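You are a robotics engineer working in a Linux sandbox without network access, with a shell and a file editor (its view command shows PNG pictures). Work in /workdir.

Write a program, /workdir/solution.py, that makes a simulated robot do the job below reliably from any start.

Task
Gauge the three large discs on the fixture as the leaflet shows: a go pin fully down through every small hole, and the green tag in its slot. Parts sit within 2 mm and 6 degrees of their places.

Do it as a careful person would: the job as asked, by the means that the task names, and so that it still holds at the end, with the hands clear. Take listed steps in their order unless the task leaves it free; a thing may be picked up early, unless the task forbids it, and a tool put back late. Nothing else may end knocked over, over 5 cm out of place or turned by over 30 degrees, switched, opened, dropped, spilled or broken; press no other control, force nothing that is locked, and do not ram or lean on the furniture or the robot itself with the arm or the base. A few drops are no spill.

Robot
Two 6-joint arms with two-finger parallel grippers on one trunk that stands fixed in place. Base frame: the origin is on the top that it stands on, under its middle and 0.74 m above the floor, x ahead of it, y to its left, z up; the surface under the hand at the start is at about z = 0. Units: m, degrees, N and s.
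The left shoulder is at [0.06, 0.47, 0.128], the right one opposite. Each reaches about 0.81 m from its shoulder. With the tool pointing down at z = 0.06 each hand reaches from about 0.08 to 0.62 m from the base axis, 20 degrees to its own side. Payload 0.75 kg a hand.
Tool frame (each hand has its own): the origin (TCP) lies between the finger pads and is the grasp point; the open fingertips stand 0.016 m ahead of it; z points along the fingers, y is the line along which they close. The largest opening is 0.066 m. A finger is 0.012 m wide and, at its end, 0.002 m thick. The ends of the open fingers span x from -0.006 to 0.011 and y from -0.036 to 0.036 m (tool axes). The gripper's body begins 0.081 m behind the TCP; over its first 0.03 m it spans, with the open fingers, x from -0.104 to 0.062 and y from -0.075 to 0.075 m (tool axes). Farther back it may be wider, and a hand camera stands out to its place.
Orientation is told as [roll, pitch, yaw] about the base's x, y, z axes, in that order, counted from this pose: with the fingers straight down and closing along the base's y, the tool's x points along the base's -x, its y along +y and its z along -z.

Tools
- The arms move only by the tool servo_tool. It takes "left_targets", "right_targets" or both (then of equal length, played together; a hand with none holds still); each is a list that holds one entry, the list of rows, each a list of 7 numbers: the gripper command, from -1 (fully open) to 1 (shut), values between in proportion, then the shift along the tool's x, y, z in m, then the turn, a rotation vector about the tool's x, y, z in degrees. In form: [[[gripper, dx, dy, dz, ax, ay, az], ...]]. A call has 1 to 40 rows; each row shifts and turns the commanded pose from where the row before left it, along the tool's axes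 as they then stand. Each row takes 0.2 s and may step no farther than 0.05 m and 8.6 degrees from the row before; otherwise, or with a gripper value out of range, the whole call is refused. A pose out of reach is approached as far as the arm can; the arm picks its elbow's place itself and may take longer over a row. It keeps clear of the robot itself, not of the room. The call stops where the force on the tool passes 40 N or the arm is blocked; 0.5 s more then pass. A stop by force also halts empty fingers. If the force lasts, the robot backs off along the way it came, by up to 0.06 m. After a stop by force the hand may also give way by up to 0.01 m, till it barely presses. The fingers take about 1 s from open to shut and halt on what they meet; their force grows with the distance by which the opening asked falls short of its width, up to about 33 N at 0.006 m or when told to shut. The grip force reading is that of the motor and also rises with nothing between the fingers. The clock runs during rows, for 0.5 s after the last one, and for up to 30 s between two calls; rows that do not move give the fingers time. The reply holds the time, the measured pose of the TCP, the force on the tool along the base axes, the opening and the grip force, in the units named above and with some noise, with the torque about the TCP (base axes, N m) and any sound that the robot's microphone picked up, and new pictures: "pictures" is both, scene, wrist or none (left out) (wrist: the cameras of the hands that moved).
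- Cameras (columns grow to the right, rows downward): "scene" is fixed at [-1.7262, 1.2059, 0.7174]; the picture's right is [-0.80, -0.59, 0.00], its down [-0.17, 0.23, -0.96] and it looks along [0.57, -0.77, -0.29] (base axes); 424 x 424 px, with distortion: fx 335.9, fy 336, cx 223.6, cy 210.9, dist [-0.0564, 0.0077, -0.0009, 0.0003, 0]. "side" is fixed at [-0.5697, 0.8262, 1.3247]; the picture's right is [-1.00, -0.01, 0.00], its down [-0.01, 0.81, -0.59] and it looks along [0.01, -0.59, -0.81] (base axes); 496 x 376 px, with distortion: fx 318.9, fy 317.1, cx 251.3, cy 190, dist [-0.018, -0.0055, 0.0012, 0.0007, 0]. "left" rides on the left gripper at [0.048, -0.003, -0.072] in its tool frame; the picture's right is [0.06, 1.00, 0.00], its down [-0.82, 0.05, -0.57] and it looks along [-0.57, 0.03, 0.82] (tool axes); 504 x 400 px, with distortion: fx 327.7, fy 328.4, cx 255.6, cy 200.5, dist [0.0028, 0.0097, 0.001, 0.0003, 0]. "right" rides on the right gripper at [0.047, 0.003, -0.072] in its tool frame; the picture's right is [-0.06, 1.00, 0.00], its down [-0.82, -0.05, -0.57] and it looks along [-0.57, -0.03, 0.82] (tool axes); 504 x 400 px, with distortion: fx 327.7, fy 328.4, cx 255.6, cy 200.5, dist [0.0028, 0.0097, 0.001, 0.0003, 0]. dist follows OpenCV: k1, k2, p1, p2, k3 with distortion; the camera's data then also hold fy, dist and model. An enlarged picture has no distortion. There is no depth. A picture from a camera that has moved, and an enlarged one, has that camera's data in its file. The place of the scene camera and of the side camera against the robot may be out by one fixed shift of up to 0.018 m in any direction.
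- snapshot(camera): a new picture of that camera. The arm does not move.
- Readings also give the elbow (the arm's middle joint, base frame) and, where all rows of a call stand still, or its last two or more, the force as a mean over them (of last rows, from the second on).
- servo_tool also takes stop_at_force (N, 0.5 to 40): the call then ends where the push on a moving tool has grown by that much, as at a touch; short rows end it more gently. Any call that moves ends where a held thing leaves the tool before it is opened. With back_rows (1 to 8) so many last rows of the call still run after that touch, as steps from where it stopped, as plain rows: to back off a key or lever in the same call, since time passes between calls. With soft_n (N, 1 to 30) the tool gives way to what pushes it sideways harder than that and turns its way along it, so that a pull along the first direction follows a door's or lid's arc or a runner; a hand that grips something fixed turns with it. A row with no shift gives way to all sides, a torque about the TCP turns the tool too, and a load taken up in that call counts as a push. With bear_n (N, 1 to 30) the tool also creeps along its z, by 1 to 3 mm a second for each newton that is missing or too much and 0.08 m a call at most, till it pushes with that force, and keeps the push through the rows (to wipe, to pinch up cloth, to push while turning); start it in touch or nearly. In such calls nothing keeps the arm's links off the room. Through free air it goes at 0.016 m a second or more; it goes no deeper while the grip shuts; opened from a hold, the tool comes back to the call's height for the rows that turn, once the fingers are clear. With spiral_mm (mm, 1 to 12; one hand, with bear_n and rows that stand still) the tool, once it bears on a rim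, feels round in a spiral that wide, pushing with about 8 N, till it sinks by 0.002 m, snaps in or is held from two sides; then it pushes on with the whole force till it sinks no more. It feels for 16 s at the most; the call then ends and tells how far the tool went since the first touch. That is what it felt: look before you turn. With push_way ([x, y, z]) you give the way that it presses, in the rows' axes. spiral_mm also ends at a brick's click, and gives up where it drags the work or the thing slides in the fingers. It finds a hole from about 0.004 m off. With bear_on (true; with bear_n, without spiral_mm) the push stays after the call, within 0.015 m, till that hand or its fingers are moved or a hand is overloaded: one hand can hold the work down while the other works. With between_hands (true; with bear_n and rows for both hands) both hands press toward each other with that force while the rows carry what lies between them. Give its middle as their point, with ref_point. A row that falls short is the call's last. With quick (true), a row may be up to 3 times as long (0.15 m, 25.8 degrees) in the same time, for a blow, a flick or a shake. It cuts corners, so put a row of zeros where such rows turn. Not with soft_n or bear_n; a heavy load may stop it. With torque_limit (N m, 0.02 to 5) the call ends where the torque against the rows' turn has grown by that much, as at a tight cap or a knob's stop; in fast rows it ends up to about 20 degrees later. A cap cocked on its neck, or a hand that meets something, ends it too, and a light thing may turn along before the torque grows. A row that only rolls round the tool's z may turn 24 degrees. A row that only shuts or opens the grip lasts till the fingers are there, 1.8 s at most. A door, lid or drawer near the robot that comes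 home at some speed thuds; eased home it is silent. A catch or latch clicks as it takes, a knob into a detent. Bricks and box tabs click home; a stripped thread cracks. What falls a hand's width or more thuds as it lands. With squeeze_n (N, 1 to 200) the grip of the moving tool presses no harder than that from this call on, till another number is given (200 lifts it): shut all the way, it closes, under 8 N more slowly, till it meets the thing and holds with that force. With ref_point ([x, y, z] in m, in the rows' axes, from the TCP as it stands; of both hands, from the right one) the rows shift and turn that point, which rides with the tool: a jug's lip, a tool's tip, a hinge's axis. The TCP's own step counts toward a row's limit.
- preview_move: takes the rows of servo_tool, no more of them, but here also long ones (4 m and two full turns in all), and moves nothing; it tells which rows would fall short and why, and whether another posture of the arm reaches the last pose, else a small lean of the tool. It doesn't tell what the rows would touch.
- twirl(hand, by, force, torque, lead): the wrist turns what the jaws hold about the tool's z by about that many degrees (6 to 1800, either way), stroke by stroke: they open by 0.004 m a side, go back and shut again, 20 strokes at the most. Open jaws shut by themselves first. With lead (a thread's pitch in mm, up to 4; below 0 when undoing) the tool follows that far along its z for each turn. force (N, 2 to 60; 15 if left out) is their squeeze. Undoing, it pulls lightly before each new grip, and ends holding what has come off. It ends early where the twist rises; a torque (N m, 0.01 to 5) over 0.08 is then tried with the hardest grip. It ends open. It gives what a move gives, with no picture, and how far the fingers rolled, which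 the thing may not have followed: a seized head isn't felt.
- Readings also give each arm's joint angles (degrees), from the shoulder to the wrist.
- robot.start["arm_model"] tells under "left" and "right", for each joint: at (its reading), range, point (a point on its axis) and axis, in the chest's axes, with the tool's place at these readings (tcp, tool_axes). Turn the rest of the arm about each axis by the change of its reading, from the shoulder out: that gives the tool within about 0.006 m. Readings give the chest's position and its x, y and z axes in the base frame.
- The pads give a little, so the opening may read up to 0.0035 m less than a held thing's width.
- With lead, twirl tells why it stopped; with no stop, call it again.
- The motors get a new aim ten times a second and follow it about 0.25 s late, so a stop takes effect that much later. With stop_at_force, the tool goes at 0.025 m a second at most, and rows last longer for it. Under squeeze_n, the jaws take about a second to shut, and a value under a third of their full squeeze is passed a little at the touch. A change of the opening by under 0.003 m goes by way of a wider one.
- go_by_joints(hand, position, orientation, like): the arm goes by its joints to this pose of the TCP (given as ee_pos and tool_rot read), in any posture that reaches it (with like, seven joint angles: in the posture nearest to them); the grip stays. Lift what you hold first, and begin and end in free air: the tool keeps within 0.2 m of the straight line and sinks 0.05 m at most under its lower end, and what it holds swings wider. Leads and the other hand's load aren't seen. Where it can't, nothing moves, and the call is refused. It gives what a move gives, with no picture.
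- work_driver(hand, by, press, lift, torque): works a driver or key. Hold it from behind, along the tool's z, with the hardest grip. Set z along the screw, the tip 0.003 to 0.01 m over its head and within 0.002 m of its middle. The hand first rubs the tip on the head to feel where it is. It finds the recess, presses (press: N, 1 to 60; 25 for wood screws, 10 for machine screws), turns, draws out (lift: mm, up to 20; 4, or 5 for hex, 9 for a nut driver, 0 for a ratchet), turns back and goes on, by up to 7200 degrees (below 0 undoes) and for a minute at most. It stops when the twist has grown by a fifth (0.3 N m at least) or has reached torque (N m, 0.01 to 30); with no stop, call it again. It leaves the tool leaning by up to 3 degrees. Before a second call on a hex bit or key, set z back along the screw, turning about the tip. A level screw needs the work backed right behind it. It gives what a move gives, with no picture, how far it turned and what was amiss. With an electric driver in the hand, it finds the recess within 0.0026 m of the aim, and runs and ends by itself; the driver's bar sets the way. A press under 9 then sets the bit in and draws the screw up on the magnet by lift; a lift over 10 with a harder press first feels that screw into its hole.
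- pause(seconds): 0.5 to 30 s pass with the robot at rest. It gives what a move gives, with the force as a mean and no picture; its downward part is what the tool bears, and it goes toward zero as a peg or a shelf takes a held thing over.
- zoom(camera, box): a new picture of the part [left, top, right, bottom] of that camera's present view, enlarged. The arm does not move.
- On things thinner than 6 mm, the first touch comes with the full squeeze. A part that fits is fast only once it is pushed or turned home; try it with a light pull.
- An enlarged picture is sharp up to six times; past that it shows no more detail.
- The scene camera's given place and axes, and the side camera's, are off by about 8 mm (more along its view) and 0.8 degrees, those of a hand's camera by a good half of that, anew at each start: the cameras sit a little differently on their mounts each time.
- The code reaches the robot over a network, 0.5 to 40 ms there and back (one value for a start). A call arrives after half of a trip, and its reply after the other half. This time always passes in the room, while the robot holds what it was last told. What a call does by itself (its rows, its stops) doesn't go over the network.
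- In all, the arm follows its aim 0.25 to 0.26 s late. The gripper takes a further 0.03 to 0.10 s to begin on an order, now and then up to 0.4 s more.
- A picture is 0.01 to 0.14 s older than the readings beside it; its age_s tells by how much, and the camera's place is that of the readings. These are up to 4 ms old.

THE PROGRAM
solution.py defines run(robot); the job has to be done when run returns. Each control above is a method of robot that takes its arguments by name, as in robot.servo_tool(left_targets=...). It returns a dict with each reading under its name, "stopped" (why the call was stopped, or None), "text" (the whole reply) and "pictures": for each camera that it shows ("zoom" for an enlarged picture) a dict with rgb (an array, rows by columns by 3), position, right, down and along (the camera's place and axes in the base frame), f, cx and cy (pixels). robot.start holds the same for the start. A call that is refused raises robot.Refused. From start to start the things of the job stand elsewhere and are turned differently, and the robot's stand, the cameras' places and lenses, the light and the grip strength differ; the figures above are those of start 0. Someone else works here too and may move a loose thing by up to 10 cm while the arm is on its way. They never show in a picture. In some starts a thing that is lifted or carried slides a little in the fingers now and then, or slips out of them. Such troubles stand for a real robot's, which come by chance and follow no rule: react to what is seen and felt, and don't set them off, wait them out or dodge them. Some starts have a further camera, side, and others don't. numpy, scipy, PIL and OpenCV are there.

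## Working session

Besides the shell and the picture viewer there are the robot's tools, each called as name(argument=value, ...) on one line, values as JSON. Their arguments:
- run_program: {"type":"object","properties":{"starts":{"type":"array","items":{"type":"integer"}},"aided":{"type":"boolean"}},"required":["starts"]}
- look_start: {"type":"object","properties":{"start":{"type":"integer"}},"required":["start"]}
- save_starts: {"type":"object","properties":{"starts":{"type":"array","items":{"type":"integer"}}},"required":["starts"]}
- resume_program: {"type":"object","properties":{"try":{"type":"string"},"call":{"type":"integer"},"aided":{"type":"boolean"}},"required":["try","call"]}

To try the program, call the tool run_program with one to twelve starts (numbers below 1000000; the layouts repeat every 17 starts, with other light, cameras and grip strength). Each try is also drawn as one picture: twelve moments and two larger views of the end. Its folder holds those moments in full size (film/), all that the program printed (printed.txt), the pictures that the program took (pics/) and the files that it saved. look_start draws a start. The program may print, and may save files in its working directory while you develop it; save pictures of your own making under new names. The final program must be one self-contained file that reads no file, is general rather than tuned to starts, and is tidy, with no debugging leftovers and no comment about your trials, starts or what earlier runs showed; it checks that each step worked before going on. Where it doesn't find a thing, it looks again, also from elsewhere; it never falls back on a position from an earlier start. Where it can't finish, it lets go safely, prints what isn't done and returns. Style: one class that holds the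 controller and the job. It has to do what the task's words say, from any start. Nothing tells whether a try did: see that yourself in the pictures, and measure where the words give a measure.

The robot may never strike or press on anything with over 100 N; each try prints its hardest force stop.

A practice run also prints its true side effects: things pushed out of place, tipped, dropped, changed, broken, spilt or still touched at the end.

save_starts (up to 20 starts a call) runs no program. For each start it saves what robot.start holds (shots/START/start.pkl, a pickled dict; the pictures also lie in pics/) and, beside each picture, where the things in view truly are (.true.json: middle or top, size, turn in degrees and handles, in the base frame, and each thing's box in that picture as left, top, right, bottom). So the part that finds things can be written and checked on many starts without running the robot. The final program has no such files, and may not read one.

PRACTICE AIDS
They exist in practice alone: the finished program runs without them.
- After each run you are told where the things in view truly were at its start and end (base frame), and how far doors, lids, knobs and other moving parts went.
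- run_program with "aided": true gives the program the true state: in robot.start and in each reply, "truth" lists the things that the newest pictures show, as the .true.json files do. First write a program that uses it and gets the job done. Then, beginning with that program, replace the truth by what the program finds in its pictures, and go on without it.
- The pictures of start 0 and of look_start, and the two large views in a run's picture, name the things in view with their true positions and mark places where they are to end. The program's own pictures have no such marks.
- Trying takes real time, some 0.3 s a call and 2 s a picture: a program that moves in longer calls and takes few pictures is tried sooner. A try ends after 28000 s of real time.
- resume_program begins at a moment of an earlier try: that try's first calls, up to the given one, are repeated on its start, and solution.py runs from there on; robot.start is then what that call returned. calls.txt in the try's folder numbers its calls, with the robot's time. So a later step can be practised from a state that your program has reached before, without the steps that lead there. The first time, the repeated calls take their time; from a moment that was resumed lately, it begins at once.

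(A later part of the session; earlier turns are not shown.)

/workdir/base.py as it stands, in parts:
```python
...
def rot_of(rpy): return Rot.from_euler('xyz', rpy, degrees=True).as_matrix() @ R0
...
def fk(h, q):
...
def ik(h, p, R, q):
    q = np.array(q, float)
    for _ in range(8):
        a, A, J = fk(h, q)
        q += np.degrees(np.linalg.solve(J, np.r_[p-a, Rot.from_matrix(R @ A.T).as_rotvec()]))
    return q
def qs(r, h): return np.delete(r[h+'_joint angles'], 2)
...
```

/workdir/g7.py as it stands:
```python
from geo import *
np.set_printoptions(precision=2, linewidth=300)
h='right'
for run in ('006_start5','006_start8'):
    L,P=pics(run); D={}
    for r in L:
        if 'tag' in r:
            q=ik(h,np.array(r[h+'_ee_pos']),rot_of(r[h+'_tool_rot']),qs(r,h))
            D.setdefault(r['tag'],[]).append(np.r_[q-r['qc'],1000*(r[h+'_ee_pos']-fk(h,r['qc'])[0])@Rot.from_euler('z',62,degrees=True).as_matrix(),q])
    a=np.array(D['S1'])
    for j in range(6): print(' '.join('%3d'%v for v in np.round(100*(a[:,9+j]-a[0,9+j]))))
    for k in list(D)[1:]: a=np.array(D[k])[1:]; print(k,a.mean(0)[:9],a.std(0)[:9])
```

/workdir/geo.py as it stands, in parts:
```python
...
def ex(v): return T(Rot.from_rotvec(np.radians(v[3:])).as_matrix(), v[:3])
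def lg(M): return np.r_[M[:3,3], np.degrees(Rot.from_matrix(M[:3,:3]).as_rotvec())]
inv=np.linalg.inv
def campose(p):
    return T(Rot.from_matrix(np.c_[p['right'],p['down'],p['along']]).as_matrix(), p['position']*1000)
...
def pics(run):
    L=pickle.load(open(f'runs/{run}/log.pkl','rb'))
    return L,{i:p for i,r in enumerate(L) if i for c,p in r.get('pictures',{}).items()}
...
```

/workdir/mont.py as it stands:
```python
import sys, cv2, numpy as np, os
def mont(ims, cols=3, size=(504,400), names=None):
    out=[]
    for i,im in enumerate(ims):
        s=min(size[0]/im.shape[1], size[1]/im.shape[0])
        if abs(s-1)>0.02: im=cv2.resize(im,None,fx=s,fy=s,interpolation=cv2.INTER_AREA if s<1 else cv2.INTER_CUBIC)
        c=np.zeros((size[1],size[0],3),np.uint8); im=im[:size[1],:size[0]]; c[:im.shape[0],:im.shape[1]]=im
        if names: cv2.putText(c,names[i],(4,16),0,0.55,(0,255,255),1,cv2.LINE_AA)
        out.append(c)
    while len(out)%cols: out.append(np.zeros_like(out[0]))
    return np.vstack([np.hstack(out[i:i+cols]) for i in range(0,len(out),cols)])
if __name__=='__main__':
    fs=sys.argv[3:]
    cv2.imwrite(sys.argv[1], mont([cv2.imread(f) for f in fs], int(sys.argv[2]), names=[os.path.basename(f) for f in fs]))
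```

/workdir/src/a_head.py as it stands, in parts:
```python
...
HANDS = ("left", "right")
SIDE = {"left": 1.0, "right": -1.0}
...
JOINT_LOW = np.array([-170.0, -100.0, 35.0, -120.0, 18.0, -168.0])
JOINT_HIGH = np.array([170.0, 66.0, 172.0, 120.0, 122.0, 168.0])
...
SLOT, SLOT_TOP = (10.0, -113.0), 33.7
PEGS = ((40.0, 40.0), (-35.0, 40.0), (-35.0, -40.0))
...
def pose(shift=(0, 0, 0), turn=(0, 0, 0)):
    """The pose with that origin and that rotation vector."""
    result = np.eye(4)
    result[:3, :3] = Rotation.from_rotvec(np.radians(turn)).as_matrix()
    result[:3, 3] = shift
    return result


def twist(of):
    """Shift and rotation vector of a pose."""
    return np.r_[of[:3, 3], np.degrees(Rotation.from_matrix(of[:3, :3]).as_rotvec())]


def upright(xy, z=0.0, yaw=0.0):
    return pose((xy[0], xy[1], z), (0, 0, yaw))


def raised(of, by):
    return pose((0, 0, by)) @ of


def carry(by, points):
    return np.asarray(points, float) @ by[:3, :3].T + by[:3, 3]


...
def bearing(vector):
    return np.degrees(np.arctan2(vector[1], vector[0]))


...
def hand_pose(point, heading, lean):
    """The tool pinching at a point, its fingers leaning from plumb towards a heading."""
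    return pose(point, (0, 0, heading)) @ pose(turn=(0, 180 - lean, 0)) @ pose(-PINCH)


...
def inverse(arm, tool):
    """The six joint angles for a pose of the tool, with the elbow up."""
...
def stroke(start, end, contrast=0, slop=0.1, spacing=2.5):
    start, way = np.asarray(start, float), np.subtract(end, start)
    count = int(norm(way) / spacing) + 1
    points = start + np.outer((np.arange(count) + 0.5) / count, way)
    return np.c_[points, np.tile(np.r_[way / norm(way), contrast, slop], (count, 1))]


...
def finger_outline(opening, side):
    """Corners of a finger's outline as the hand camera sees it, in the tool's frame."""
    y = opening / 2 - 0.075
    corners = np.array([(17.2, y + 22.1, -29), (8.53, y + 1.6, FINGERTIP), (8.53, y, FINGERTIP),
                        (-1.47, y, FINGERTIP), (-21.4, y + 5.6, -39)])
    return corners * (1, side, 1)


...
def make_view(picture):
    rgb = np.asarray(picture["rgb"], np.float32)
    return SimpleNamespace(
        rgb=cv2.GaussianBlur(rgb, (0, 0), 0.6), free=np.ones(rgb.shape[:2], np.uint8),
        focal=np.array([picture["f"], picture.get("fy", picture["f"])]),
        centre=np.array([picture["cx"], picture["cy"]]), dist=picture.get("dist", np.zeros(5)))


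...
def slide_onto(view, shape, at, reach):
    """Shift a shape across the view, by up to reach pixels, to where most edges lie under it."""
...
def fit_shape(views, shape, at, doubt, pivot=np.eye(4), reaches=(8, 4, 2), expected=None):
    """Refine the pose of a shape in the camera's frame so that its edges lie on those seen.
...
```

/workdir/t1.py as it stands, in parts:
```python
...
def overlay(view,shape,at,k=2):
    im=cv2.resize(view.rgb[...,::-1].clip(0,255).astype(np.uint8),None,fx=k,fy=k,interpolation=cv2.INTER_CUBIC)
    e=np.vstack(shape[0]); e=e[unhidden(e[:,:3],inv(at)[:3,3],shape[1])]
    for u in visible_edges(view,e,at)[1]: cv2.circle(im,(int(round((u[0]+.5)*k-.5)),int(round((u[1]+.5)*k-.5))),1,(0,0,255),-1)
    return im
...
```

View /workdir/runs/003_start5/film.png

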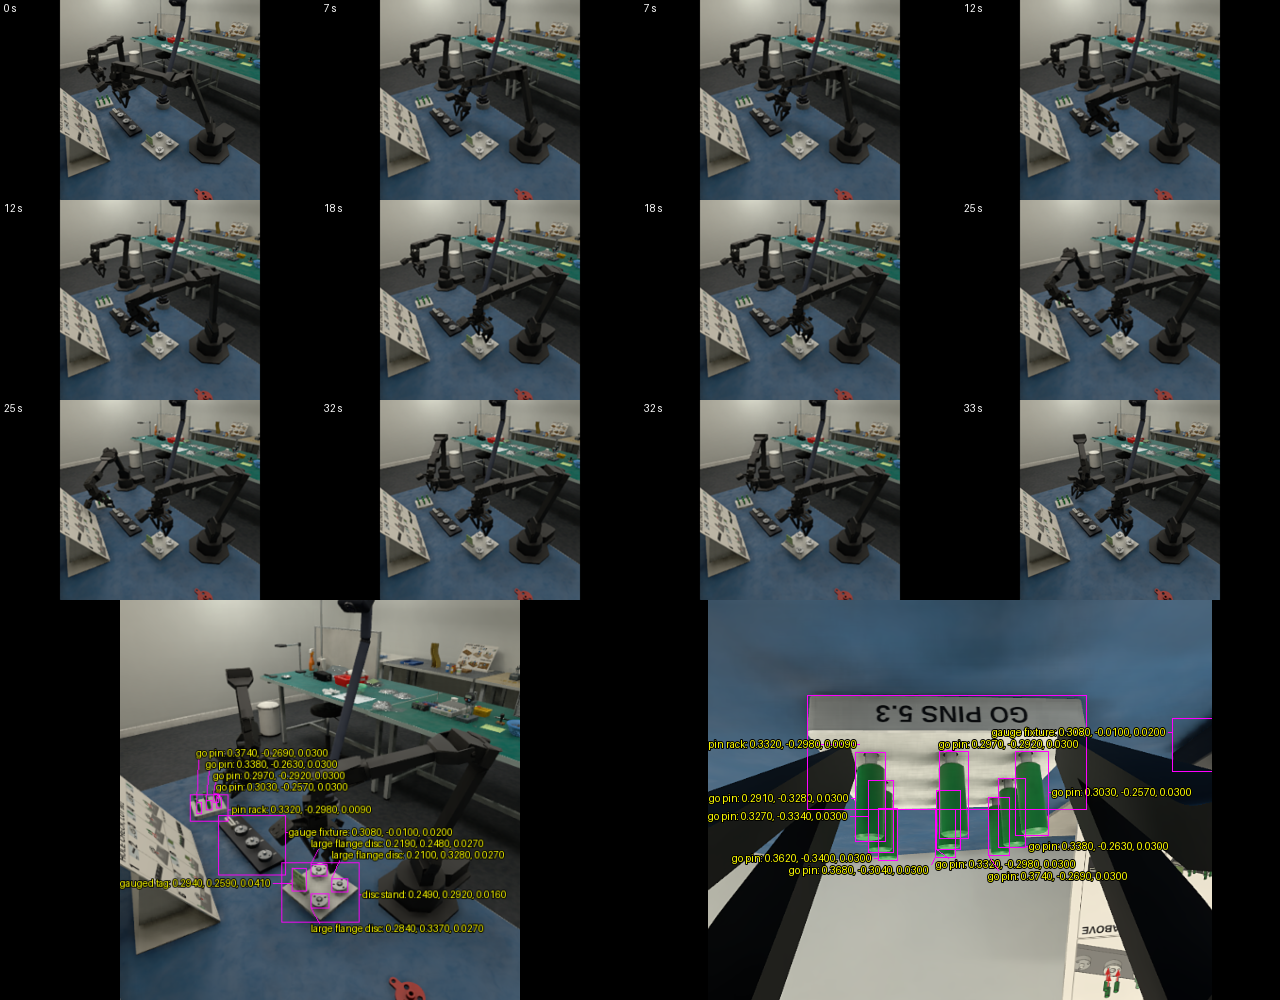

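```bash
cd /workdir && python3 g7.py; cat > t3.py <<'EOF'
import json,glob,numpy as np,pickle
out={}
for k in range(17):
    T={}
    for f in glob.glob(f'shots/{k}/pics/*.true.json'):
        d=json.load(open(f))
        for t in (d if isinstance(d,list) else d['things']): T[t['name']]=t
    out[k]={n:(1000*T[n]['centre'][0],1000*T[n]['centre'][1],T[n]['yaw']+90) for n in ('gauge fixture','disc stand','pin rack','leaflet') if n in T}
    print(k,out[k])
pickle.dump(out,open('my/layouts.pkl','wb'))
EOF
python3 t3.py
```

```text
  0   0   0   1   2   4  -1   0  -1   2  -2  -1  -1  -4  -2  -1   3  -1   3   0   0   4   0   9   8   6   5  11  14  15  15  16  20  17  39  37  40  41  41  42
  0   3  -6  -4   5  14  17  17  21  20  26  36  40  40  45  43  45  54  59  74  75  80  84  79  80  83  87  85  87  94  95 115 116 118 116 117 120 123 148 155
  0  -8  12  11   7   8  10  12  17  19  30  35  39  53  45  53  58  54  52  54  55  51  50  75  78 116 111 113 115 125 126 119 118 122 139 143 142 143 150 144
  0  -1  15  14  31  29  58  58  62  51  60  80  93 109 132 128  91 104  95 123 123 127 140 130 135 137 149 146 157 164 165 176 184 209 175 202 208 199 213 211
  0   4 -24 -39 -20 -20 -19 -22 -15 -25 -25 -29 -30 -35 -30 -39  21  25  28  26  24  25  31  27  23   4  26  23  25  23  21  26  31  40  36  35  35  39  75  85
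  0   2 -21 -19 -22 -13 -47 -30 -18  -8 -21   5  -6 -23 -27 -17  20   6  16   7   6  17   4  22  69  65  56  64  58  68  67  66  64  60 110  97 103 110 104 116
S2 [-0.29 -0.38  0.02  0.1  -0.18 -0.13  0.69 -2.75  3.75] [0.08 0.11 0.26 0.19 0.27 0.16 0.66 0.49 0.65]
S2slow [-0.01 -0.38 -0.04 -0.49  0.27  0.67 -0.72 -1.03  3.08] [0.14 0.18 0.1  0.28 0.23 0.44 0.81 0.91 1.68]
S3 [ 0.32  0.08  0.17 -0.8   0.69  1.08 -3.4   1.85 -3.38] [0.04 0.26 0.16 0.14 0.18 0.18 0.45 0.43 2.19]
S4 [ 0.4  -0.53  0.12 -0.87  0.42  1.25 -2.22  2.23  2.97] [0.09 0.21 0.1  0.06 0.14 0.07 0.39 0.81 1.85]
  0  -3  -2   3   4   3   1   1  -4  -5  -4   2   1   2  -2  -2   0  -1   4   7  11  13  14  14  12  14  11  20  26  24  26  32  38  37  46  51  48  50  50  47
  0   4   6  23  24  26  33  35  36  41  40  55  54  54  52  51  55  62  64  63  66  92  97  97 108 108 110 110 127 129 131 128 133 135 138 150 153 155 154 167
  0  -8 -10 -10 -14 -18 -20 -25 -29 -30 -24 -31 -28 -24 -20 -14 -20 -19 -10  -3   0   4   3   7   7  12  13  31  25  24  25  35  32  32  38  48  45  45  51  41
  0  13  13  58  57  56  70  69  69 120 121 109 110 110 114 116 112 115 118 118 120 149 156 158 160 160 173 166 152 163 167 167 156 172 162 205 216 216 217 221
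  0 -14 -13  24  26  28  32  33  24  26  21  44  42  38  52  48  59  52  54  48  55  93  91  87 102  98 103  89 107 113 113 100 104 113 109 133 140 138 134 146
  0 -19 -18 -66 -64 -64 -41 -41 -44 -63 -65 -43 -45 -46 -53 -54  11   7   6   7   8  10  14  11  15  15   3  11  42  33  22  87 100  80  91  98  88  89  87  82
S2 [-0.18 -0.36 -0.02 -0.18 -0.26  0.    0.98 -2.45  3.72] [0.08 0.09 0.15 0.17 0.17 0.24 0.66 0.51 1.04]
S2slow [ 0.01 -0.45 -0.07 -0.58  0.15  0.73 -0.24 -1.12  4.06] [0.15 0.13 0.1  0.28 0.25 0.47 1.13 1.04 1.26]
S3 [ 0.39 -0.04  0.36 -0.87  0.54  1.12 -3.86  2.25 -3.38] [0.05 0.26 0.14 0.16 0.23 0.14 0.73 0.71 2.24]
S4 [ 0.52 -0.62  0.19 -1.1   0.25  1.45 -2.14  2.66  3.33] [0.13 0.23 0.11 0.05 0.11 0.08 0.38 1.19 2.06]
0 {'gauge fixture': (208.0, -60.0, 0.0), 'disc stand': (168.0, 253.0, -12.0), 'pin rack': (227.0, -348.0, -34.0), 'leaflet': (463.0, -185.0, -2.0)}
1 {'gauge fixture': (258.0, -10.0, 0.0), 'disc stand': (262.0, 278.0, 14.0), 'pin rack': (295.0, -276.0, 22.0), 'leaflet': (513.0, -1.0, -5.0)}
2 {'gauge fixture': (308.0, -10.0, 0.0), 'disc stand': (292.0, 305.0, 10.0), 'pin rack': (206.0, -269.0, -8.0), 'leaflet': (564.0, 83.0, -2.0)}
3 {'gauge fixture': (258.0, -10.0, 0.0), 'disc stand': (216.0, 274.0, 6.0), 'pin rack': (326.0, -316.0, -9.0), 'leaflet': (489.0, 81.0, 10.0)}
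4 {'gauge fixture': (308.0, 40.0, 0.0), 'disc stand': (213.0, 301.0, -4.0), 'pin rack': (183.0, -244.0, -35.0), 'leaflet': (495.0, 110.0, -7.0)}
5 {'gauge fixture': (308.0, -10.0, 0.0), 'disc stand': (249.0, 292.0, 7.0), 'pin rack': (332.0, -298.0, -9.0), 'leaflet': (566.0, 0.0, -9.0)}
6 {'gauge fixture': (158.0, -10.0, 0.0), 'disc stand': (57.0, 279.0, 18.0), 'pin rack': (120.0, -280.0, -11.0), 'leaflet': (347.0, 72.0, -2.0)}
7 {'gauge fixture': (258.0, 40.0, 0.0), 'disc stand': (307.0, 364.0, -24.0), 'pin rack': (262.0, -229.0, -13.0), 'leaflet': (531.0, 92.0, -4.0)}
8 {'gauge fixture': (308.0, 40.0, 0.0), 'disc stand': (321.0, 357.0, 17.0), 'pin rack': (240.0, -276.0, -29.0), 'leaflet': (607.0, -6.0, -7.0)}
9 {'gauge fixture': (258.0, -10.0, 0.0), 'disc stand': (277.0, 308.0, -14.0), 'pin rack': (243.0, -323.0, 22.0), 'leaflet': (489.0, 99.0, -3.0)}
10 {'gauge fixture': (158.0, 40.0, 0.0), 'disc stand': (203.0, 325.0, 15.0), 'pin rack': (91.0, -257.0, -16.0), 'leaflet': (447.0, -54.0, 10.0)}
11 {'gauge fixture': (158.0, -10.0, 0.0), 'disc stand': (178.0, 322.0, -2.0), 'pin rack': (62.0, -271.0, -1.0), 'leaflet': (404.0, 73.0, -1.0)}
12 {'gauge fixture': (158.0, -60.0, 0.0), 'pin rack': (128.0, -314.0, 8.0)}
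13 {}
14 {'gauge fixture': (158.0, 40.0, 0.0), 'disc stand': (222.0, 360.0, -9.0), 'pin rack': (261.0, -251.0, -5.0), 'leaflet': (437.0, 62.0, 2.0)}
15 {'gauge fixture': (258.0, -10.0, 0.0), 'disc stand': (189.0, 307.0, 4.0), 'pin rack': (152.0, -237.0, -2.0), 'leaflet': (461.0, -48.0, 10.0)}
16 {'gauge fixture': (108.0, -10.0, 0.0), 'disc stand': (59.0, 285.0, 23.0), 'pin rack': (89.0, -273.0, -26.0), 'leaflet': (396.0, -18.0, -9.0)}
```

```bash
cd /workdir && cat > t4.py <<'EOF'
from geo import *
np.set_printoptions(precision=2)
tool=lambda r,h:T(rot_of(r[h+'_tool_rot']),np.array(r[h+'_ee_pos'])*1000)
H={'rv':lambda r:ex(r),'xyz':lambda r:T(Rot.from_euler('xyz',r[3:],True).as_matrix(),r[:3]),'XYZ':lambda r:T(Rot.from_euler('XYZ',r[3:],True).as_matrix(),r[:3]),
 'after':lambda r:ex(np.r_[0,0,0,r[3:]])@ex(np.r_[r[:3],0,0,0]),'round':lambda r:ex(r.round(1))}
for run in ('006_start5','006_start8','003_start5'):
  L,P=pics(run); h='right' if '006' in run else 'left'
  for n,f in H.items():
    C=tool(L[0],h); E=[]
    for r in L[1:]:
        k=r['call'][1]
        if r['call'][0]=='servo_tool' and h+'_targets' in k:
            for row in k[h+'_targets'][0]: C=C@f(np.array(row[1:])*[1000,1000,1000,1,1,1])
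            t=tool(r,h); E.append(np.r_[t[:3,3]-C[:3,3],lg(t@inv(C))[3:]])
    E=np.array(E)
    if n=='rv' and run=='006_start5': print(E[:4],E[38:90:2])
    print(run,n,[E[a:b].mean(0) for a,b in ((2,42),(42,62),(62,82),(82,102),(102,122))] if '006' in run else np.sqrt((E**2).mean(0)))
EOF
python3 t4.py
```

```text
[[ 2.7   0.9  -2.1  -0.35  0.07 -0.2 ]
 [-1.9  -3.   -0.2  -0.9  -0.09  0.15]
 [-1.3  -1.4   0.1  -0.7  -0.09  0.15]
 [-0.78 -1.12  0.79 -0.63 -0.21  0.17]] [[ 2.06 -0.57  2.01  0.34 -0.53 -0.07]
 [ 1.43 -1.66 -0.36 -0.09 -0.29  0.11]
 [ 2.27  0.7   2.93  0.5  -0.15 -0.13]
 [ 2.71  0.24  3.84  0.32 -0.4  -0.15]
 [ 2.74 -0.21  2.69  0.67 -0.4  -0.41]
 [ 3.43 -0.35  4.17  0.47 -0.31 -0.14]
 [ 3.08 -1.35  3.13  0.21 -0.15 -0.24]
 [ 1.67 -0.81  3.89  0.49  0.01 -0.22]
 [ 2.88 -0.46  4.25  0.46 -0.24 -0.22]
 [ 2.48 -1.22  2.59  0.45 -0.55 -0.23]
 [ 1.87 -1.18  3.29  0.53 -0.37 -0.23]
 [ 3.63 -0.7   3.32  0.61 -0.2  -0.46]
 [ 3.02 -0.07  4.46  0.42 -0.35 -0.26]
 [ 2.17 -0.88  2.69  0.29 -0.27 -0.1 ]
 [ 1.59 -1.68 -2.   -0.24  0.01 -0.15]
 [ 1.1  -1.09  2.52  0.05 -0.3  -0.25]
 [ 1.54 -0.67  5.09  0.3  -0.19 -0.39]
 [ 0.06 -1.19  2.   -0.28 -0.06 -0.28]
 [ 0.5  -0.89  4.28 -0.01 -0.29 -0.34]
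 [-0.39 -1.49  2.71 -0.39 -0.02 -0.41]
 [-0.92 -1.69  2.88 -0.24  0.23 -0.46]
 [-0.95 -2.15  2.83 -0.45  0.09 -0.66]
 [-3.2  -3.01 -0.94 -1.01  0.39 -0.37]
 [-3.31 -1.46 -5.24 -1.2   0.6  -0.23]
 [-2.94 -2.02 -3.69 -1.04  0.39 -0.19]
 [-2.37 -2.17 -6.91 -1.53  0.57 -0.27]]
006_start5 rv [array([ 1.83, -0.89,  1.75,  0.02, -0.52,  0.12]), array([ 2.73, -0.61,  3.71,  0.48, -0.28, -0.26]), array([ 0.69, -1.07,  3.15, -0.06, -0.13, -0.34]), array([-3.23, -2.18, -3.26, -1.11,  0.41, -0.15]), array([-2.94, -0.97,  2.88, -0.41, -0.05, -0.27])]
006_start5 xyz [array([ 4.02, -1.2 ,  1.63,  0.02, -1.7 , -0.51]), array([ 4.8 , -1.04,  3.76,  0.79, -1.35,  0.35]), array([ 2.71, -1.52,  3.23,  0.72, -0.87,  1.68]), array([-1.22, -2.67, -3.23, -2.48, -1.18,  2.67]), array([-0.85, -1.51,  2.98, -3.82, -2.45,  2.86])]
006_start5 XYZ [array([-0.39, -0.53,  1.9 ,  0.06,  0.65,  0.77]), array([ 0.63, -0.11,  3.7 ,  0.25,  0.79, -0.86]), array([-1.36, -0.55,  3.11, -0.72,  0.59, -2.37]), array([-5.27, -1.62, -3.25,  0.34,  2.1 , -2.93]), array([-5.06, -0.37,  2.82,  3.06,  2.53, -3.34])]
006_start5 after [array([ 20.84,   1.3 , -11.57,   0.02,  -0.52,   0.12]), array([ 25.41,  34.52, -18.45,   0.48,  -0.28,  -0.26]), array([ 24.43,  72.24, -28.06,  -0.06,  -0.13,  -0.34]), array([ 43.73,  84.17, -60.43,  -1.11,   0.41,  -0.15]), array([ 63.7 ,  86.95, -74.71,  -0.41,  -0.05,  -0.27])]
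006_start5 round [array([ 1.61, -0.05,  3.28,  0.64, -0.64,  0.25]), array([ 1.98,  0.72,  5.86,  2.5 , -0.05, -0.8 ]), array([1.46, 0.33, 3.92, 1.66, 2.58, 3.24]), array([-0.39, -1.33, -3.47, -0.88,  4.82,  7.5 ]), array([ 0.38, -0.44,  4.17, -0.74,  4.58,  7.08])]
006_start8 rv [array([ 1.98, -1.35,  1.93, -0.06, -0.7 ,  0.06]), array([ 2.65, -0.29,  3.73,  0.43, -0.5 , -0.23]), array([ 1.01, -0.7 ,  4.08,  0.07, -0.3 , -0.38]), array([-3.75, -2.3 , -3.2 , -1.09,  0.32, -0.12]), array([-3.32, -0.71,  3.2 , -0.38, -0.23, -0.31])]
006_start8 xyz [array([ 4.17, -1.67,  1.79, -0.06, -1.87, -0.56]), array([ 4.72, -0.73,  3.76,  0.73, -1.57,  0.38]), array([ 3.03, -1.16,  4.14,  0.84, -1.05,  1.64]), array([-1.74, -2.8 , -3.18, -2.46, -1.28,  2.69]), array([-1.23, -1.26,  3.28, -3.81, -2.64,  2.82])]
006_start8 XYZ [array([-0.24, -0.98,  2.1 , -0.01,  0.47,  0.71]), array([ 0.55,  0.22,  3.74,  0.2 ,  0.57, -0.83]), array([-1.04, -0.17,  4.05, -0.58,  0.43, -2.41]), array([-5.8 , -1.73, -3.17,  0.37,  2.01, -2.91]), array([-5.44, -0.1 ,  3.15,  3.1 ,  2.35, -3.37])]
006_start8 after [array([ 18.81,   1.9 , -11.32,  -0.06,  -0.7 ,   0.06]), array([ 23.16,  35.9 , -18.36,   0.43,  -0.5 ,  -0.23]), array([ 22.57,  73.67, -27.05,   0.07,  -0.3 ,  -0.38]), array([ 41.03,  85.11, -60.29,  -1.09,   0.32,  -0.12]), array([ 61.15,  88.27, -74.33,  -0.38,  -0.23,  -0.31])]
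006_start8 round [array([ 2.61, -0.72,  3.31,  0.56, -0.92,  0.1 ]), array([ 2.74,  0.81,  5.74,  2.45, -0.37, -0.87]), array([2.61, 0.47, 4.72, 1.79, 2.31, 3.11]), array([-0.09, -1.67, -3.55, -0.86,  4.62,  7.42]), array([ 0.83, -0.41,  4.34, -0.71,  4.29,  6.94])]
003_start5 rv [38.57 83.29  3.42  0.51  0.51  8.42]
003_start5 xyz [38.19 83.11  3.44  0.53  0.52  8.45]
003_start5 XYZ [38.95 83.45  3.41  0.5   0.57  8.38]
003_start5 after [25.33 84.   15.43  0.51  0.51  8.42]
003_start5 round [39.45 83.32  3.83  0.74  0.55  8.57]
```

```bash
cd /workdir && sed -i "s/^for run in/H={'r4':lambda r:ex(np.r_[r[:3].round(1),r[3:]]),'r42':lambda r:ex(np.r_[r[:3].round(1),r[3:].round(2)])}\nfor run in/" t4.py && python3 t4.py; head -c 1500 runs/006_start5/calls.txt; python3 - <<'EOF'
import pickle
L=pickle.load(open('/workdir/runs/006_start5/log.pkl','rb'))
print(L[50]['text']); print({k:v for k,v in L[50].items() if k.startswith('right')})
EOF
```

```text
006_start5 r4 [array([ 1.67, -0.49,  2.53,  0.02, -0.52,  0.12]), array([ 2.46,  0.02,  5.  ,  0.48, -0.28, -0.26]), array([ 2.16, -0.13,  2.84, -0.06, -0.13, -0.34]), array([ 0.39, -0.9 , -4.87, -1.11,  0.41, -0.15]), array([ 1.27, -0.02,  2.81, -0.41, -0.05, -0.27])]
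006_start5 r42 [array([ 1.74, -0.51,  2.5 , -0.01, -0.6 ,  0.15]), array([ 2.5 ,  0.02,  4.98,  0.41, -0.42, -0.25]), array([ 2.21, -0.08,  2.8 ,  0.14, -0.46, -0.18]), array([ 0.45, -0.83, -4.95, -0.75, -0.03,  0.14]), array([ 1.34,  0.06,  2.73, -0.14, -0.47,  0.01])]
006_start8 r4 [array([ 2.07, -1.18,  2.62, -0.06, -0.7 ,  0.06]), array([ 2.64,  0.11,  4.93,  0.43, -0.5 , -0.23]), array([ 2.73,  0.01,  3.68,  0.07, -0.3 , -0.38]), array([ 0.12, -1.25, -4.9 , -1.09,  0.32, -0.12]), array([ 1.14,  0.01,  3.03, -0.38, -0.23, -0.31])]
006_start8 r42 [array([ 2.15, -1.17,  2.63, -0.07, -0.73,  0.07]), array([ 2.69,  0.13,  4.95,  0.36, -0.59, -0.25]), array([ 2.8 ,  0.08,  3.67,  0.28, -0.58, -0.25]), array([ 0.2 , -1.16, -4.94, -0.7 , -0.07,  0.13]), array([ 1.23,  0.11,  2.99, -0.1 , -0.6 , -0.06])]
003_start5 r4 [38.4  83.52  3.45  0.51  0.51  8.42]
003_start5 r42 [38.25 83.54  3.45  0.51  0.51  8.37]
1 2.0 s servo_tool
2 3.9 s servo_tool
3 6.2 s servo_tool
4 6.2 s preview_move
5 6.2 s preview_move
6 6.2 s preview_move
7 6.2 s preview_move
8 6.2 s preview_move
9 6.9 s servo_tool
10 7.7 s servo_tool
11 8.4 s servo_tool
12 9.1 s servo_tool
13 9.8 s servo_tool
14 10.5 s servo_tool
15 11.2 s servo_tool
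16 11.9 s servo_tool
17 12.6 s servo_tool
18 13.3 s servo_tool
19 14.1 s servo_tool
20 15.0 s servo_tool
21 15.7 s servo_tool
22 16.4 s servo_tool
23 17.1 s servo_tool
24 17.8 s servo_tool
25 18.5 s servo_tool
26 19.2 s servo_tool
27 20.0 s servo_tool
28 20.7 s servo_tool
29 21.4 s servo_tool
30 22.1 s servo_tool
31 22.8 s servo_tool
32 23.5 s servo_tool
33 24.2 s servo_tool
34 25.0 s servo_tool
35 25.7 s servo_tool
36 26.4 s servo_tool
37 27.1 s servo_tool
38 27.8 s servo_tool
39 28.5 s servo_tool
40 29.2 s servo_tool
41 29.9 s servo_tool
42 30.6 s servo_tool
43 31.4 s servo_tool
44 32.1 s servo_tool
45 32.8 s servo_tool
46 33.5 s servo_tool
47 34.2 s servo_tool
48 34.9 s servo_tool
49 36.8 s servo_tool
50 38.8 s servo_tool
51 40.7 s servo_tool
52 42.6 s servo_tool
53 44.5 s servo_tool
54 46.4 s servo_tool
55 48.3 s servo_tool
56 50.2 s servo_tool
57 52.2 s servo_tool
58 54.1 s servo_tool
59 56.0 s servo_tool
60 57.9 s servo_tool
61 59.8 s servo_tool
62 61.8 s servo_tool
63 63.7 s servo_tool
64 65.6 s servo_tool
65 67.5 s servo_tool
66 69.4 s servo_tool
67 71.3 s servo_tool
68 73.2 s servo_tool
69 77.0 s servo_tool
70 80.7 s servo_tool
71 84.4 s servo_tool
72 88.1 s servo_tool
time: 48.3
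left_ee_pos: [0.2484, 0.251, 0.2504]
left_tool_rot: [-0.1, -0.3, 0.0]
left_force: [1.0, -1.2, -0.1]
left_ft_torque: [0.0, 0.04, 0.03]
left_gripper_width: 0.0659
left_gripper_force: 0.1
left_joint angles: [49.4, -13.4, 0.0, 100.3, -0.2, 92.9, 49.4]
left_elbow: [0.052, 0.479, 0.4339]
right_ee_pos: [0.3046, 0.0194, 0.1139]
right_tool_rot: [0.2, -30.8, 88.9]
right_force: [-0.2, 0.8, 1.9]
right_ft_torque: [0.12, -0.14, -0.08]
right_gripper_width: 0.0659
right_gripper_force: 0.0
right_joint angles: [57.9, 23.2, 0.0, 85.3, 21.5, 46.7, -42.5]
right_elbow: [0.1519, -0.324, 0.3801]
right joints allow a turn about the tool's z of: [210.0, -130.0]
chest position: [-0.0001, 0.0, 0.1279]
chest axes: [[1.0, 0.0, 0.0], [0.0, 1.0, 0.0], [0.0, 0.0, 1.0]]
{'right_ee_pos': [0.3046, 0.0194, 0.1139], 'right_tool_rot': [0.2, -30.8, 88.9], 'right_force': [-0.2, 0.8, 1.9], 'right_ft_torque': [0.12, -0.14, -0.08], 'right_gripper_width': 0.0659, 'right_gripper_force': 0.0, 'right_joint angles': [57.9, 23.2, 0.0, 85.3, 21.5, 46.7, -42.5], 'right_elbow': [0.1519, -0.324, 0.3801], "right joints allow a turn about the tool's z of": [210.0, -130.0]}
```

```bash
cd /workdir && cat > t4.py <<'EOF'
from geo import *
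np.set_printoptions(precision=2)
tool=lambda r,h:T(rot_of(r[h+'_tool_rot']),np.array(r[h+'_ee_pos'])*1000)
f=lambda r:ex(np.r_[r[:3].round(1),r[3:].round(2)])
for run in ('006_start5','006_start8'):
    L,P=pics(run); h='right'
    C=tool(L[0],h); E=[]
    for r in L[1:]:
        k=r['call'][1]
        if r['call'][0]=='servo_tool' and h+'_targets' in k:
            for row in k[h+'_targets'][0]: C=C@f(np.array(row[1:])*[1000,1000,1000,1,1,1])
            t=tool(r,h); q=ik(h,t[:3,3]/1000,t[:3,:3],qs(r,h)); qc=ik(h,C[:3,3]/1000,C[:3,:3],q)
            E.append(np.r_[qc-q, fk(h,q)[2].T@np.r_[r[h+'_force'],r[h+'_ft_torque']],q-qs(r,h), r[h+'_force']])
    E=np.array(E)
    for j in range(6): print(j,np.polyfit(E[:,j],E[:,6+j],1)*[57.3,1],np.corrcoef(E[:,j],E[:,6+j])[0,1].round(2),E[:,j].std().round(2),E[:,6+j].std().round(2),E[:,12+j].std().round(2))
    for a,b in ((2,42),(42,62),(62,82),(82,102),(102,122)): print(E[a:b,:12].mean(0),E[a:b,:6].std(0),E[a:b,18:].mean(0))
    if run=='006_start5': print(E[2:42,:12])
EOF
python3 t4.py
```

```text
0 [-29.74  -0.02] -0.17 0.12 0.35 0.03
1 [-93.51  -0.83] -0.73 0.33 0.74 0.04
2 [-97.09  -0.35] -0.29 0.19 1.1 0.06
3 [-15.18   0.18] -0.44 0.22 0.13 0.06
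4 [-45.13  -0.23] -0.28 0.22 0.62 0.06
5 [-2.98 -0.03] -0.2 0.23 0.06 0.07
[ 0.05  0.23  0.15  0.57 -0.07 -0.02  0.14 -1.   -0.16 -0.02  0.23 -0.06] [0.12 0.08 0.12 0.16 0.22 0.21] [-1.05 -1.69  1.94]
[ 0.17  0.38  0.25  0.24 -0.01 -0.19 -0.13 -1.56 -1.12  0.21 -0.37  0.07] [0.08 0.12 0.26 0.2  0.26 0.16] [0.07 0.   2.58]
[ 0.09  0.19  0.21  0.45  0.04 -0.25 -0.11 -1.07 -0.6   0.08 -0.15  0.02] [0.07 0.12 0.12 0.17 0.11 0.2 ] [-0.19 -0.6   1.79]
[-0.03 -0.51  0.08  0.51 -0.17 -0.13 -0.19  0.1  -0.65 -0.04 -0.45 -0.04] [0.05 0.25 0.12 0.11 0.14 0.18] [ 1.6   2.35 -0.18]
[-0.04  0.12  0.41  0.72 -0.32 -0.42 -0.15 -1.54 -1.58  0.07 -0.42 -0.05] [0.09 0.2  0.1  0.07 0.1  0.1 ] [1.41 1.89 3.23]
[[-0.2   0.08  0.12  0.86 -0.63 -0.6   0.41 -0.08  2.59 -0.3   1.88 -0.08]
 [-0.19  0.09  0.24  0.92 -0.64 -0.57  0.52  0.2   2.81 -0.25  1.96 -0.06]
 [-0.16  0.22  0.08  0.8  -0.32 -0.3   0.44 -0.41  0.69 -0.04  0.78 -0.04]
 [-0.16  0.25  0.12  0.85 -0.14 -0.27  0.23 -1.19 -0.59  0.04  0.16 -0.03]
 [-0.15  0.2   0.19  0.73 -0.29 -0.2   0.64 -0.45  1.12 -0.12  0.79 -0.1 ]
 [-0.16  0.15  0.22  0.79 -0.26 -0.24  0.56 -0.55  1.4  -0.08  1.05 -0.02]
 [-0.08  0.16  0.24  0.55 -0.24  0.14 -0.31 -1.51 -1.19 -0.02 -0.22 -0.05]
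 [-0.08  0.21  0.25  0.59 -0.18  0.01  0.36 -0.73  0.2  -0.09  0.27 -0.1 ]
 [-0.05  0.21  0.25  0.59 -0.21 -0.07  0.17 -1.14 -1.2   0.09 -0.32 -0.08]
 [-0.07  0.25  0.26  0.74 -0.08 -0.12 -0.05 -1.34 -0.84 -0.01  0.05 -0.06]
 [-0.01  0.24  0.18  0.7  -0.04  0.06 -0.01 -1.18 -1.31  0.08 -0.34 -0.07]
 [-0.    0.18  0.17  0.54  0.03 -0.16  0.18 -0.38  0.76 -0.16  0.52 -0.04]
 [ 0.02  0.18  0.17  0.46  0.07 -0.    0.36 -0.87 -1.13  0.12 -0.46 -0.07]
 [ 0.06  0.22  0.07  0.34  0.16  0.21  0.16 -1.73 -1.93  0.2  -0.59 -0.07]
 [ 0.06  0.22  0.18  0.16  0.15  0.3   0.68 -0.66 -0.43  0.11 -0.11 -0.07]
 [ 0.07  0.28  0.14  0.24  0.27  0.23  0.56 -1.7  -0.91  0.18 -0.09 -0.04]
 [ 0.05  0.3   0.13  0.66 -0.3  -0.09  0.26 -0.59  1.19  0.03  0.83  0.05]
 [ 0.11  0.25  0.21  0.57 -0.31  0.09 -0.08 -0.87  0.37 -0.03  0.53  0.01]
 [ 0.08  0.24  0.26  0.72 -0.3   0.04  0.08 -1.23 -0.23  0.05  0.38 -0.03]
 [ 0.13  0.12  0.28  0.48 -0.25  0.17  0.82 -0.53  0.97  0.    0.75 -0.05]
 [ 0.15  0.16  0.31  0.52 -0.2   0.22  0.62 -0.79  0.65 -0.02  0.68 -0.09]
 [ 0.12  0.14  0.39  0.53 -0.17  0.16 -0.03 -1.46 -0.47 -0.06  0.11 -0.08]
 [ 0.18  0.15  0.44  0.45 -0.2   0.33 -0.42 -1.25 -0.49 -0.13  0.   -0.07]
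 [ 0.11  0.24  0.23  0.59 -0.13  0.19 -0.03 -1.42 -1.69  0.09 -0.59 -0.09]
 [ 0.14  0.27  0.23  0.59 -0.05 -0.24 -0.6  -1.35 -0.85 -0.11 -0.15 -0.07]
 [ 0.18  0.28 -0.11  0.61  0.17 -0.15 -0.41 -1.58 -1.92  0.06 -0.64 -0.05]
 [ 0.21  0.28 -0.02  0.54 -0.02 -0.02  0.06 -0.83  0.08 -0.15  0.17 -0.11]
 [ 0.16  0.34 -0.01  0.62  0.05 -0.05  0.13 -1.55 -1.21  0.05 -0.23 -0.12]
 [ 0.16  0.36  0.01  0.56  0.05  0.05 -0.14 -1.1   0.27 -0.16  0.52 -0.06]
 [ 0.16  0.33 -0.05  0.53  0.11 -0.01  0.53 -1.17  0.46 -0.    0.58 -0.06]
 [ 0.18  0.36 -0.02  0.57  0.16  0.04  0.02 -0.99  0.24 -0.12  0.46 -0.07]
 [ 0.19  0.2   0.09  0.51  0.15  0.09  0.16 -0.25  1.13 -0.19  0.74 -0.08]
 [ 0.17  0.23  0.14  0.48  0.13  0.15 -0.36 -1.66 -1.74  0.04 -0.47 -0.08]
 [ 0.22  0.25  0.14  0.27  0.07  0.23 -0.68 -1.82 -1.88 -0.03 -0.74 -0.06]
 [ 0.01  0.3   0.01  0.67  0.14 -0.22 -0.4  -0.6  -0.27 -0.   -0.08  0.04]
 [ 0.05  0.34  0.01  0.45  0.18 -0.05  0.42 -0.75 -0.48  0.04 -0.2  -0.08]
 [ 0.05  0.35  0.06  0.44  0.21 -0.07 -0.05 -1.52 -1.42  0.08 -0.51 -0.06]
 [ 0.05  0.36  0.09  0.57  0.21 -0.1   0.26 -2.15 -1.72  0.23 -0.29 -0.05]
 [ 0.07  0.14  0.05  0.48 -0.12  0.01  0.67 -0.19  1.82 -0.21  1.17 -0.11]
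 [ 0.09  0.11  0.16  0.55 -0.19 -0.07  0.06 -0.48  0.88 -0.2   0.73 -0.08]]
0 [-57.46   0.01] -0.3 0.12 0.4 0.03
1 [-116.92   -0.73] -0.69 0.31 0.92 0.04
2 [-209.24   -0.35] -0.64 0.23 1.34 0.06
3 [-9.72  0.18] -0.26 0.23 0.15 0.06
4 [-59.39  -0.17] -0.24 0.16 0.71 0.06
5 [-0.24 -0.01] -0.02 0.26 0.06 0.07
[ 0.07  0.33  0.03  0.77 -0.01 -0.15  0.11 -1.07 -0.1  -0.03  0.3  -0.05] [0.09 0.07 0.24 0.18 0.11 0.25] [-1.15 -2.08  2.14]
[ 0.12  0.37  0.26  0.45  0.06 -0.3  -0.07 -1.61 -1.04  0.18 -0.3   0.05] [0.08 0.09 0.14 0.16 0.17 0.25] [-0.22 -0.35  2.69]
[ 0.12  0.26  0.23  0.47  0.14 -0.26 -0.16 -1.41 -1.1   0.14 -0.39  0.03] [0.07 0.08 0.11 0.15 0.12 0.16] [0.32 0.25 2.35]
[-0.04 -0.41 -0.1   0.5  -0.04 -0.1  -0.12  0.3  -0.47  0.04 -0.35  0.02] [0.04 0.26 0.11 0.12 0.18 0.12] [ 1.42  2.34 -0.46]
[-0.1   0.2   0.32  0.87 -0.16 -0.56 -0.06 -1.84 -2.05  0.12 -0.63 -0.07] [0.13 0.22 0.11 0.04 0.08 0.07] [1.74 2.88 3.74]
```

```bash
cd /workdir && df -h . | tail -1 && cat > t5.py <<'EOF'
exec(open('src/a_head.py').read())
import pickle
np.set_printoptions(suppress=True, linewidth=200, precision=1)
LAY=pickle.load(open('my/layouts.pkl','rb'))
A={h:SimpleNamespace(name=h,shoulder=np.array([60,SIDE[h]*470,128.])) for h in HANDS}
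def margin(arm,t):
    q=inverse(arm,t); return min((q-JOINT_LOW).min(),(JOINT_HIGH-q).min())
def leans(arm,p,off=0,up=60):
    b=bearing(p-arm.shoulder)
    ok=[l for l in range(-20,71,5) if min(margin(arm,raised(hand_pose(p,b+off,l),u)) for u in (0,up))>7]
    return (ok[0],ok[-1]) if ok else None
for k,l in LAY.items():
    if len(l)<4: continue
    F,S,R=(upright(l[n][:2],0,l[n][2]) for n in ('gauge fixture','disc stand','pin rack'))
    print(k,'disc',[leans(A['left'],carry(S,(*p,30))) for p in PEGS],'n3',leans(A['left'],carry(F,(0,-50,37))),'tag',leans(A['left'],carry(F,(*SLOT,65))),'pin',leans(A['right'],carry(R,(-36,-36,43))),[leans(A['right'],carry(F,(0,y,58))) for y in (124,-64)])
for r in range(150,651,50): print(r,[leans(A['left'],np.array([60+r,470,z]),0,0) for z in (120,160,200)])
EOF
python3 t5.py
```

```text
/dev/vda        252G  1.6G   80G   2% /
0 disc [(-20, 20), (-20, 25), (-20, 20)] n3 (15, 35) tag (35, 40) pin (-20, 20) [(5, 35), (-20, 25)]
1 disc [(-20, 20), (-20, 20), (-20, 20)] n3 (5, 30) tag (25, 40) pin (-20, 20) [(20, 35), (-20, 25)]
2 disc [(-20, 20), (-20, 20), (-20, 20)] n3 (10, 35) tag (30, 40) pin (-20, 30) [(25, 40), (-20, 30)]
3 disc [(-20, 20), (-20, 25), (-20, 20)] n3 (5, 30) tag (25, 40) pin (-20, 20) [(20, 35), (-20, 25)]
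4 disc [(-20, 20), (-20, 20), (-20, 20)] n3 (0, 30) tag (20, 35) pin (-20, 25) [(40, 45), (-10, 30)]
5 disc [(-20, 20), (-20, 20), (-20, 20)] n3 (10, 35) tag (30, 40) pin (-20, 20) [(25, 40), (-20, 30)]
6 disc [(-20, 15), (-20, 20), (-20, 20)] n3 (0, 30) tag (20, 35) pin (-20, 20) [(15, 35), (-20, 25)]
7 disc [(-20, 20), (-20, 20), (-20, 20)] n3 (-10, 30) tag (10, 35) pin (-20, 20) [(35, 40), (-15, 30)]
8 disc [(-20, 20), (-20, 20), (-20, 20)] n3 (0, 30) tag (20, 35) pin (-20, 25) [(40, 45), (-10, 30)]
9 disc [(-20, 20), (-20, 20), (-20, 20)] n3 (5, 30) tag (25, 40) pin (-20, 25) [(20, 35), (-20, 25)]
10 disc [(-20, 25), (-20, 15), (-20, 20)] n3 (-15, 25) tag (5, 35) pin (-20, 25) [(30, 40), (-20, 25)]
11 disc [(-20, 25), (-20, 10), (-20, 20)] n3 (0, 30) tag (20, 35) pin (-20, 20) [(15, 35), (-20, 25)]
14 disc [(-20, 20), (-20, 15), (-20, 20)] n3 (-15, 25) tag (5, 35) pin (-20, 20) [(30, 40), (-20, 25)]
15 disc [(-20, 20), (-20, 15), (-20, 20)] n3 (5, 30) tag (25, 40) pin (-20, 25) [(20, 35), (-20, 25)]
16 disc [(-20, 10), (-20, 20), (-20, 20)] n3 (-5, 30) tag (15, 35) pin (-20, 25) [(15, 35), (-20, 25)]
150 [(-20, 45), (-20, 45), (-20, 45)]
200 [(-20, 45), (-20, 60), (-20, 70)]
250 [(-20, 40), (-20, 50), (-20, 55)]
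300 [(-20, 35), (-20, 45), (-20, 50)]
350 [(-20, 35), (-20, 40), (-20, 45)]
400 [(-20, 35), (-20, 40), (-20, 45)]
450 [(-20, 35), (-20, 40), (-15, 45)]
500 [(-10, 35), (-5, 40), (0, 45)]
550 [(5, 40), (10, 45), (15, 45)]
600 [(15, 40), (20, 45), (25, 50)]
650 [(30, 45), (35, 50), (40, 55)]
```

```bash
cd /workdir && cat > t6.py <<'EOF'
exec(open('t1.py').read().split("if __name__")[0])
import pickle
np.set_printoptions(suppress=True, linewidth=200, precision=2)
def read_pose(r,h):
    t=pose(1000*np.array(r[h+'_ee_pos'])); t[:3,:3]=Rotation.from_euler('xyz',r[h+'_tool_rot'],True).as_matrix()*(-1,1,-1); return t
def finger_edges(opening):
    return [stroke(a,b,0,0.02,1.0) for side in (1,-1) for c in [finger_outline(opening,side)] for a,b in zip(c,c[1:])]
def find_mount(view,nominal,opening):
    best=None
    shape=(finger_edges(opening),[])
    for depth in (-12,-6,0,6,12):
        at=slide_onto(view,shape,pose((0,0,depth))@inv(nominal),40)
        f=fit_shape([view],shape,at,[6,6,8,.5,.5,.5],nominal,(10,5,3,2),inv(nominal))
        if best is None or f.share>best.share: best=f
    return best
ims=[]
for k in range(17):
    s=pickle.load(open(f'shots/{k}/start.pkl','rb'))
    for h in HANDS:
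        p=s['pictures'][h]; nominal=inv(read_pose(s,h))@geo.campose(p); v=make_view(p); t=time.time()
        f=find_mount(v,nominal,1000*s[h+'_gripper_width'])
        print(k,h,twist(inv(nominal)@inv(f.pose)),f.count,round(f.share,2),np.sqrt(np.diag(f.covariance)),round(time.time()-t,2))
        ims.append(overlay(v,(finger_edges(66),[]),f.pose,1))
cv2.imwrite('my/a.png',mont(ims[:6],3))
EOF
python3 t6.py
```

```text
0 left [-2.65 -3.81 -1.09 -0.39  0.82  0.55] 216 1.0 [0.17 0.13 0.07 0.09 0.1  0.03] 0.31
0 right [ 4.24  1.15  3.39  0.43 -0.44  0.2 ] 209 1.0 [0.15 0.13 0.07 0.08 0.08 0.03] 0.27
1 left [ 0.96 -1.95  0.71  0.49  0.36  0.07] 210 0.98 [0.17 0.14 0.07 0.09 0.1  0.03] 0.27
1 right [-1.92  2.01  2.24  0.26 -0.01  0.26] 208 0.98 [0.15 0.13 0.07 0.08 0.08 0.03] 0.28
2 left [-2.81 -0.33  6.42 -0.55  0.61  0.39] 199 0.98 [0.15 0.13 0.07 0.08 0.09 0.03] 0.29
2 right [-4.43 -5.48  2.8   0.43 -0.44  0.17] 202 1.0 [0.2  0.14 0.07 0.09 0.11 0.03] 0.32
3 left [-2.64 -0.03 -4.92 -0.29  0.36 -0.  ] 216 0.97 [0.16 0.13 0.08 0.09 0.09 0.03] 0.26
3 right [ 3.57  2.88  0.88  0.2  -0.39  0.21] 217 1.0 [0.15 0.13 0.07 0.08 0.09 0.03] 0.29
4 left [-2.64 -1.78 -3.16 -0.03 -0.1  -0.05] 208 0.95 [0.17 0.13 0.08 0.09 0.1  0.03] 0.35
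4 right [ 5.62  1.14  6.77  0.08 -0.   -0.35] 203 1.0 [0.14 0.13 0.07 0.08 0.08 0.03] 0.38
5 left [-0.92  1.18  0.54  0.02  0.33 -0.1 ] 215 1.0 [0.15 0.13 0.07 0.08 0.09 0.03] 0.4
5 right [ 3.89  1.76 -7.95 -0.18 -0.34  0.24] 227 0.99 [0.17 0.13 0.08 0.08 0.1  0.03] 0.39
6 left [ 2.29 -2.25  3.99  0.5   0.59  0.24] 198 0.98 [0.17 0.14 0.07 0.09 0.1  0.03] 0.4
6 right [-1.87 -0.49 -1.1   0.11 -0.02 -0.29] 218 1.0 [0.16 0.13 0.07 0.09 0.09 0.03] 0.3
7 left [-5.09  3.69  2.75 -0.04  0.65  0.47] 212 1.0 [0.14 0.13 0.07 0.08 0.08 0.03] 0.41
7 right [ 1.79 -1.89  6.68  0.2  -0.4  -0.28] 198 0.99 [0.16 0.14 0.07 0.09 0.09 0.03] 0.54
8 left [ 4.62  0.87  7.25 -0.34 -0.05 -0.16] 202 1.0 [0.14 0.13 0.07 0.08 0.08 0.03] 0.43
8 right [-0.88 -2.07 -3.88  0.06 -0.51  0.02] 223 1.0 [0.17 0.13 0.08 0.09 0.1  0.03] 0.39
9 left [ 5.7  -0.15 -6.44  0.16  0.6   0.2 ] 218 0.96 [0.17 0.13 0.08 0.08 0.1  0.03] 0.53
9 right [-2.78  3.3   2.81 -0.05 -0.52 -0.14] 213 1.0 [0.15 0.13 0.07 0.08 0.08 0.03] 0.44
10 left [-0.16 -0.86  5.21 -0.38  0.32 -0.5 ] 205 1.0 [0.16 0.14 0.07 0.09 0.09 0.03] 0.49
10 right [ 1.97  0.34 -2.43 -0.05 -0.31  0.15] 220 1.0 [0.16 0.13 0.08 0.09 0.09 0.03] 0.34
11 left [-3.74  1.67 -0.07  0.43  0.56 -0.29] 215 1.0 [0.15 0.13 0.08 0.08 0.09 0.03] 0.3
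11 right [ 0.96 -8.29 -1.42  0.06 -0.02  0.01] 211 1.0 [0.2  0.14 0.08 0.1  0.12 0.04] 0.28
12 left [ 4.41 -0.8  -0.3  -0.16  0.   -0.07] 213 0.99 [0.16 0.13 0.07 0.09 0.09 0.03] 0.28
12 right [ 3.78  2.15  0.75 -0.12 -0.22 -0.12] 216 1.0 [0.15 0.13 0.07 0.08 0.09 0.03] 0.27
13 left [-0.13  2.24 12.62  0.04  0.86  0.03] 191 1.0 [0.14 0.13 0.06 0.08 0.08 0.03] 0.28
13 right [ 2.92  7.35  5.33 -0.03  0.14 -0.42] 209 1.0 [0.14 0.13 0.07 0.08 0.08 0.03] 0.32
14 left [-4.39  4.74 11.42 -0.06  0.14 -0.31] 186 0.94 [0.13 0.13 0.06 0.07 0.08 0.03] 0.29
14 right [ 1.11  0.05 -0.14  0.03 -0.07 -0.2 ] 215 1.0 [0.15 0.13 0.07 0.09 0.09 0.03] 0.27
15 left [ 0.87 -3.19  9.45  0.1   0.11  0.24] 188 1.0 [0.18 0.15 0.06 0.1  0.1  0.03] 0.29
15 right [-5.23 -1.57 -1.21 -0.35 -0.49  0.12] 212 0.97 [0.17 0.13 0.08 0.09 0.1  0.03] 0.28
16 left [-0.2  -5.9   1.31 -0.36  0.69  0.06] 203 0.98 [0.18 0.14 0.07 0.09 0.1  0.03] 0.29
16 right [ 5.7  -6.21 -9.98 -0.11 -0.12 -0.05] 232 1.0 [0.2  0.13 0.09 0.09 0.11 0.04] 0.31
```

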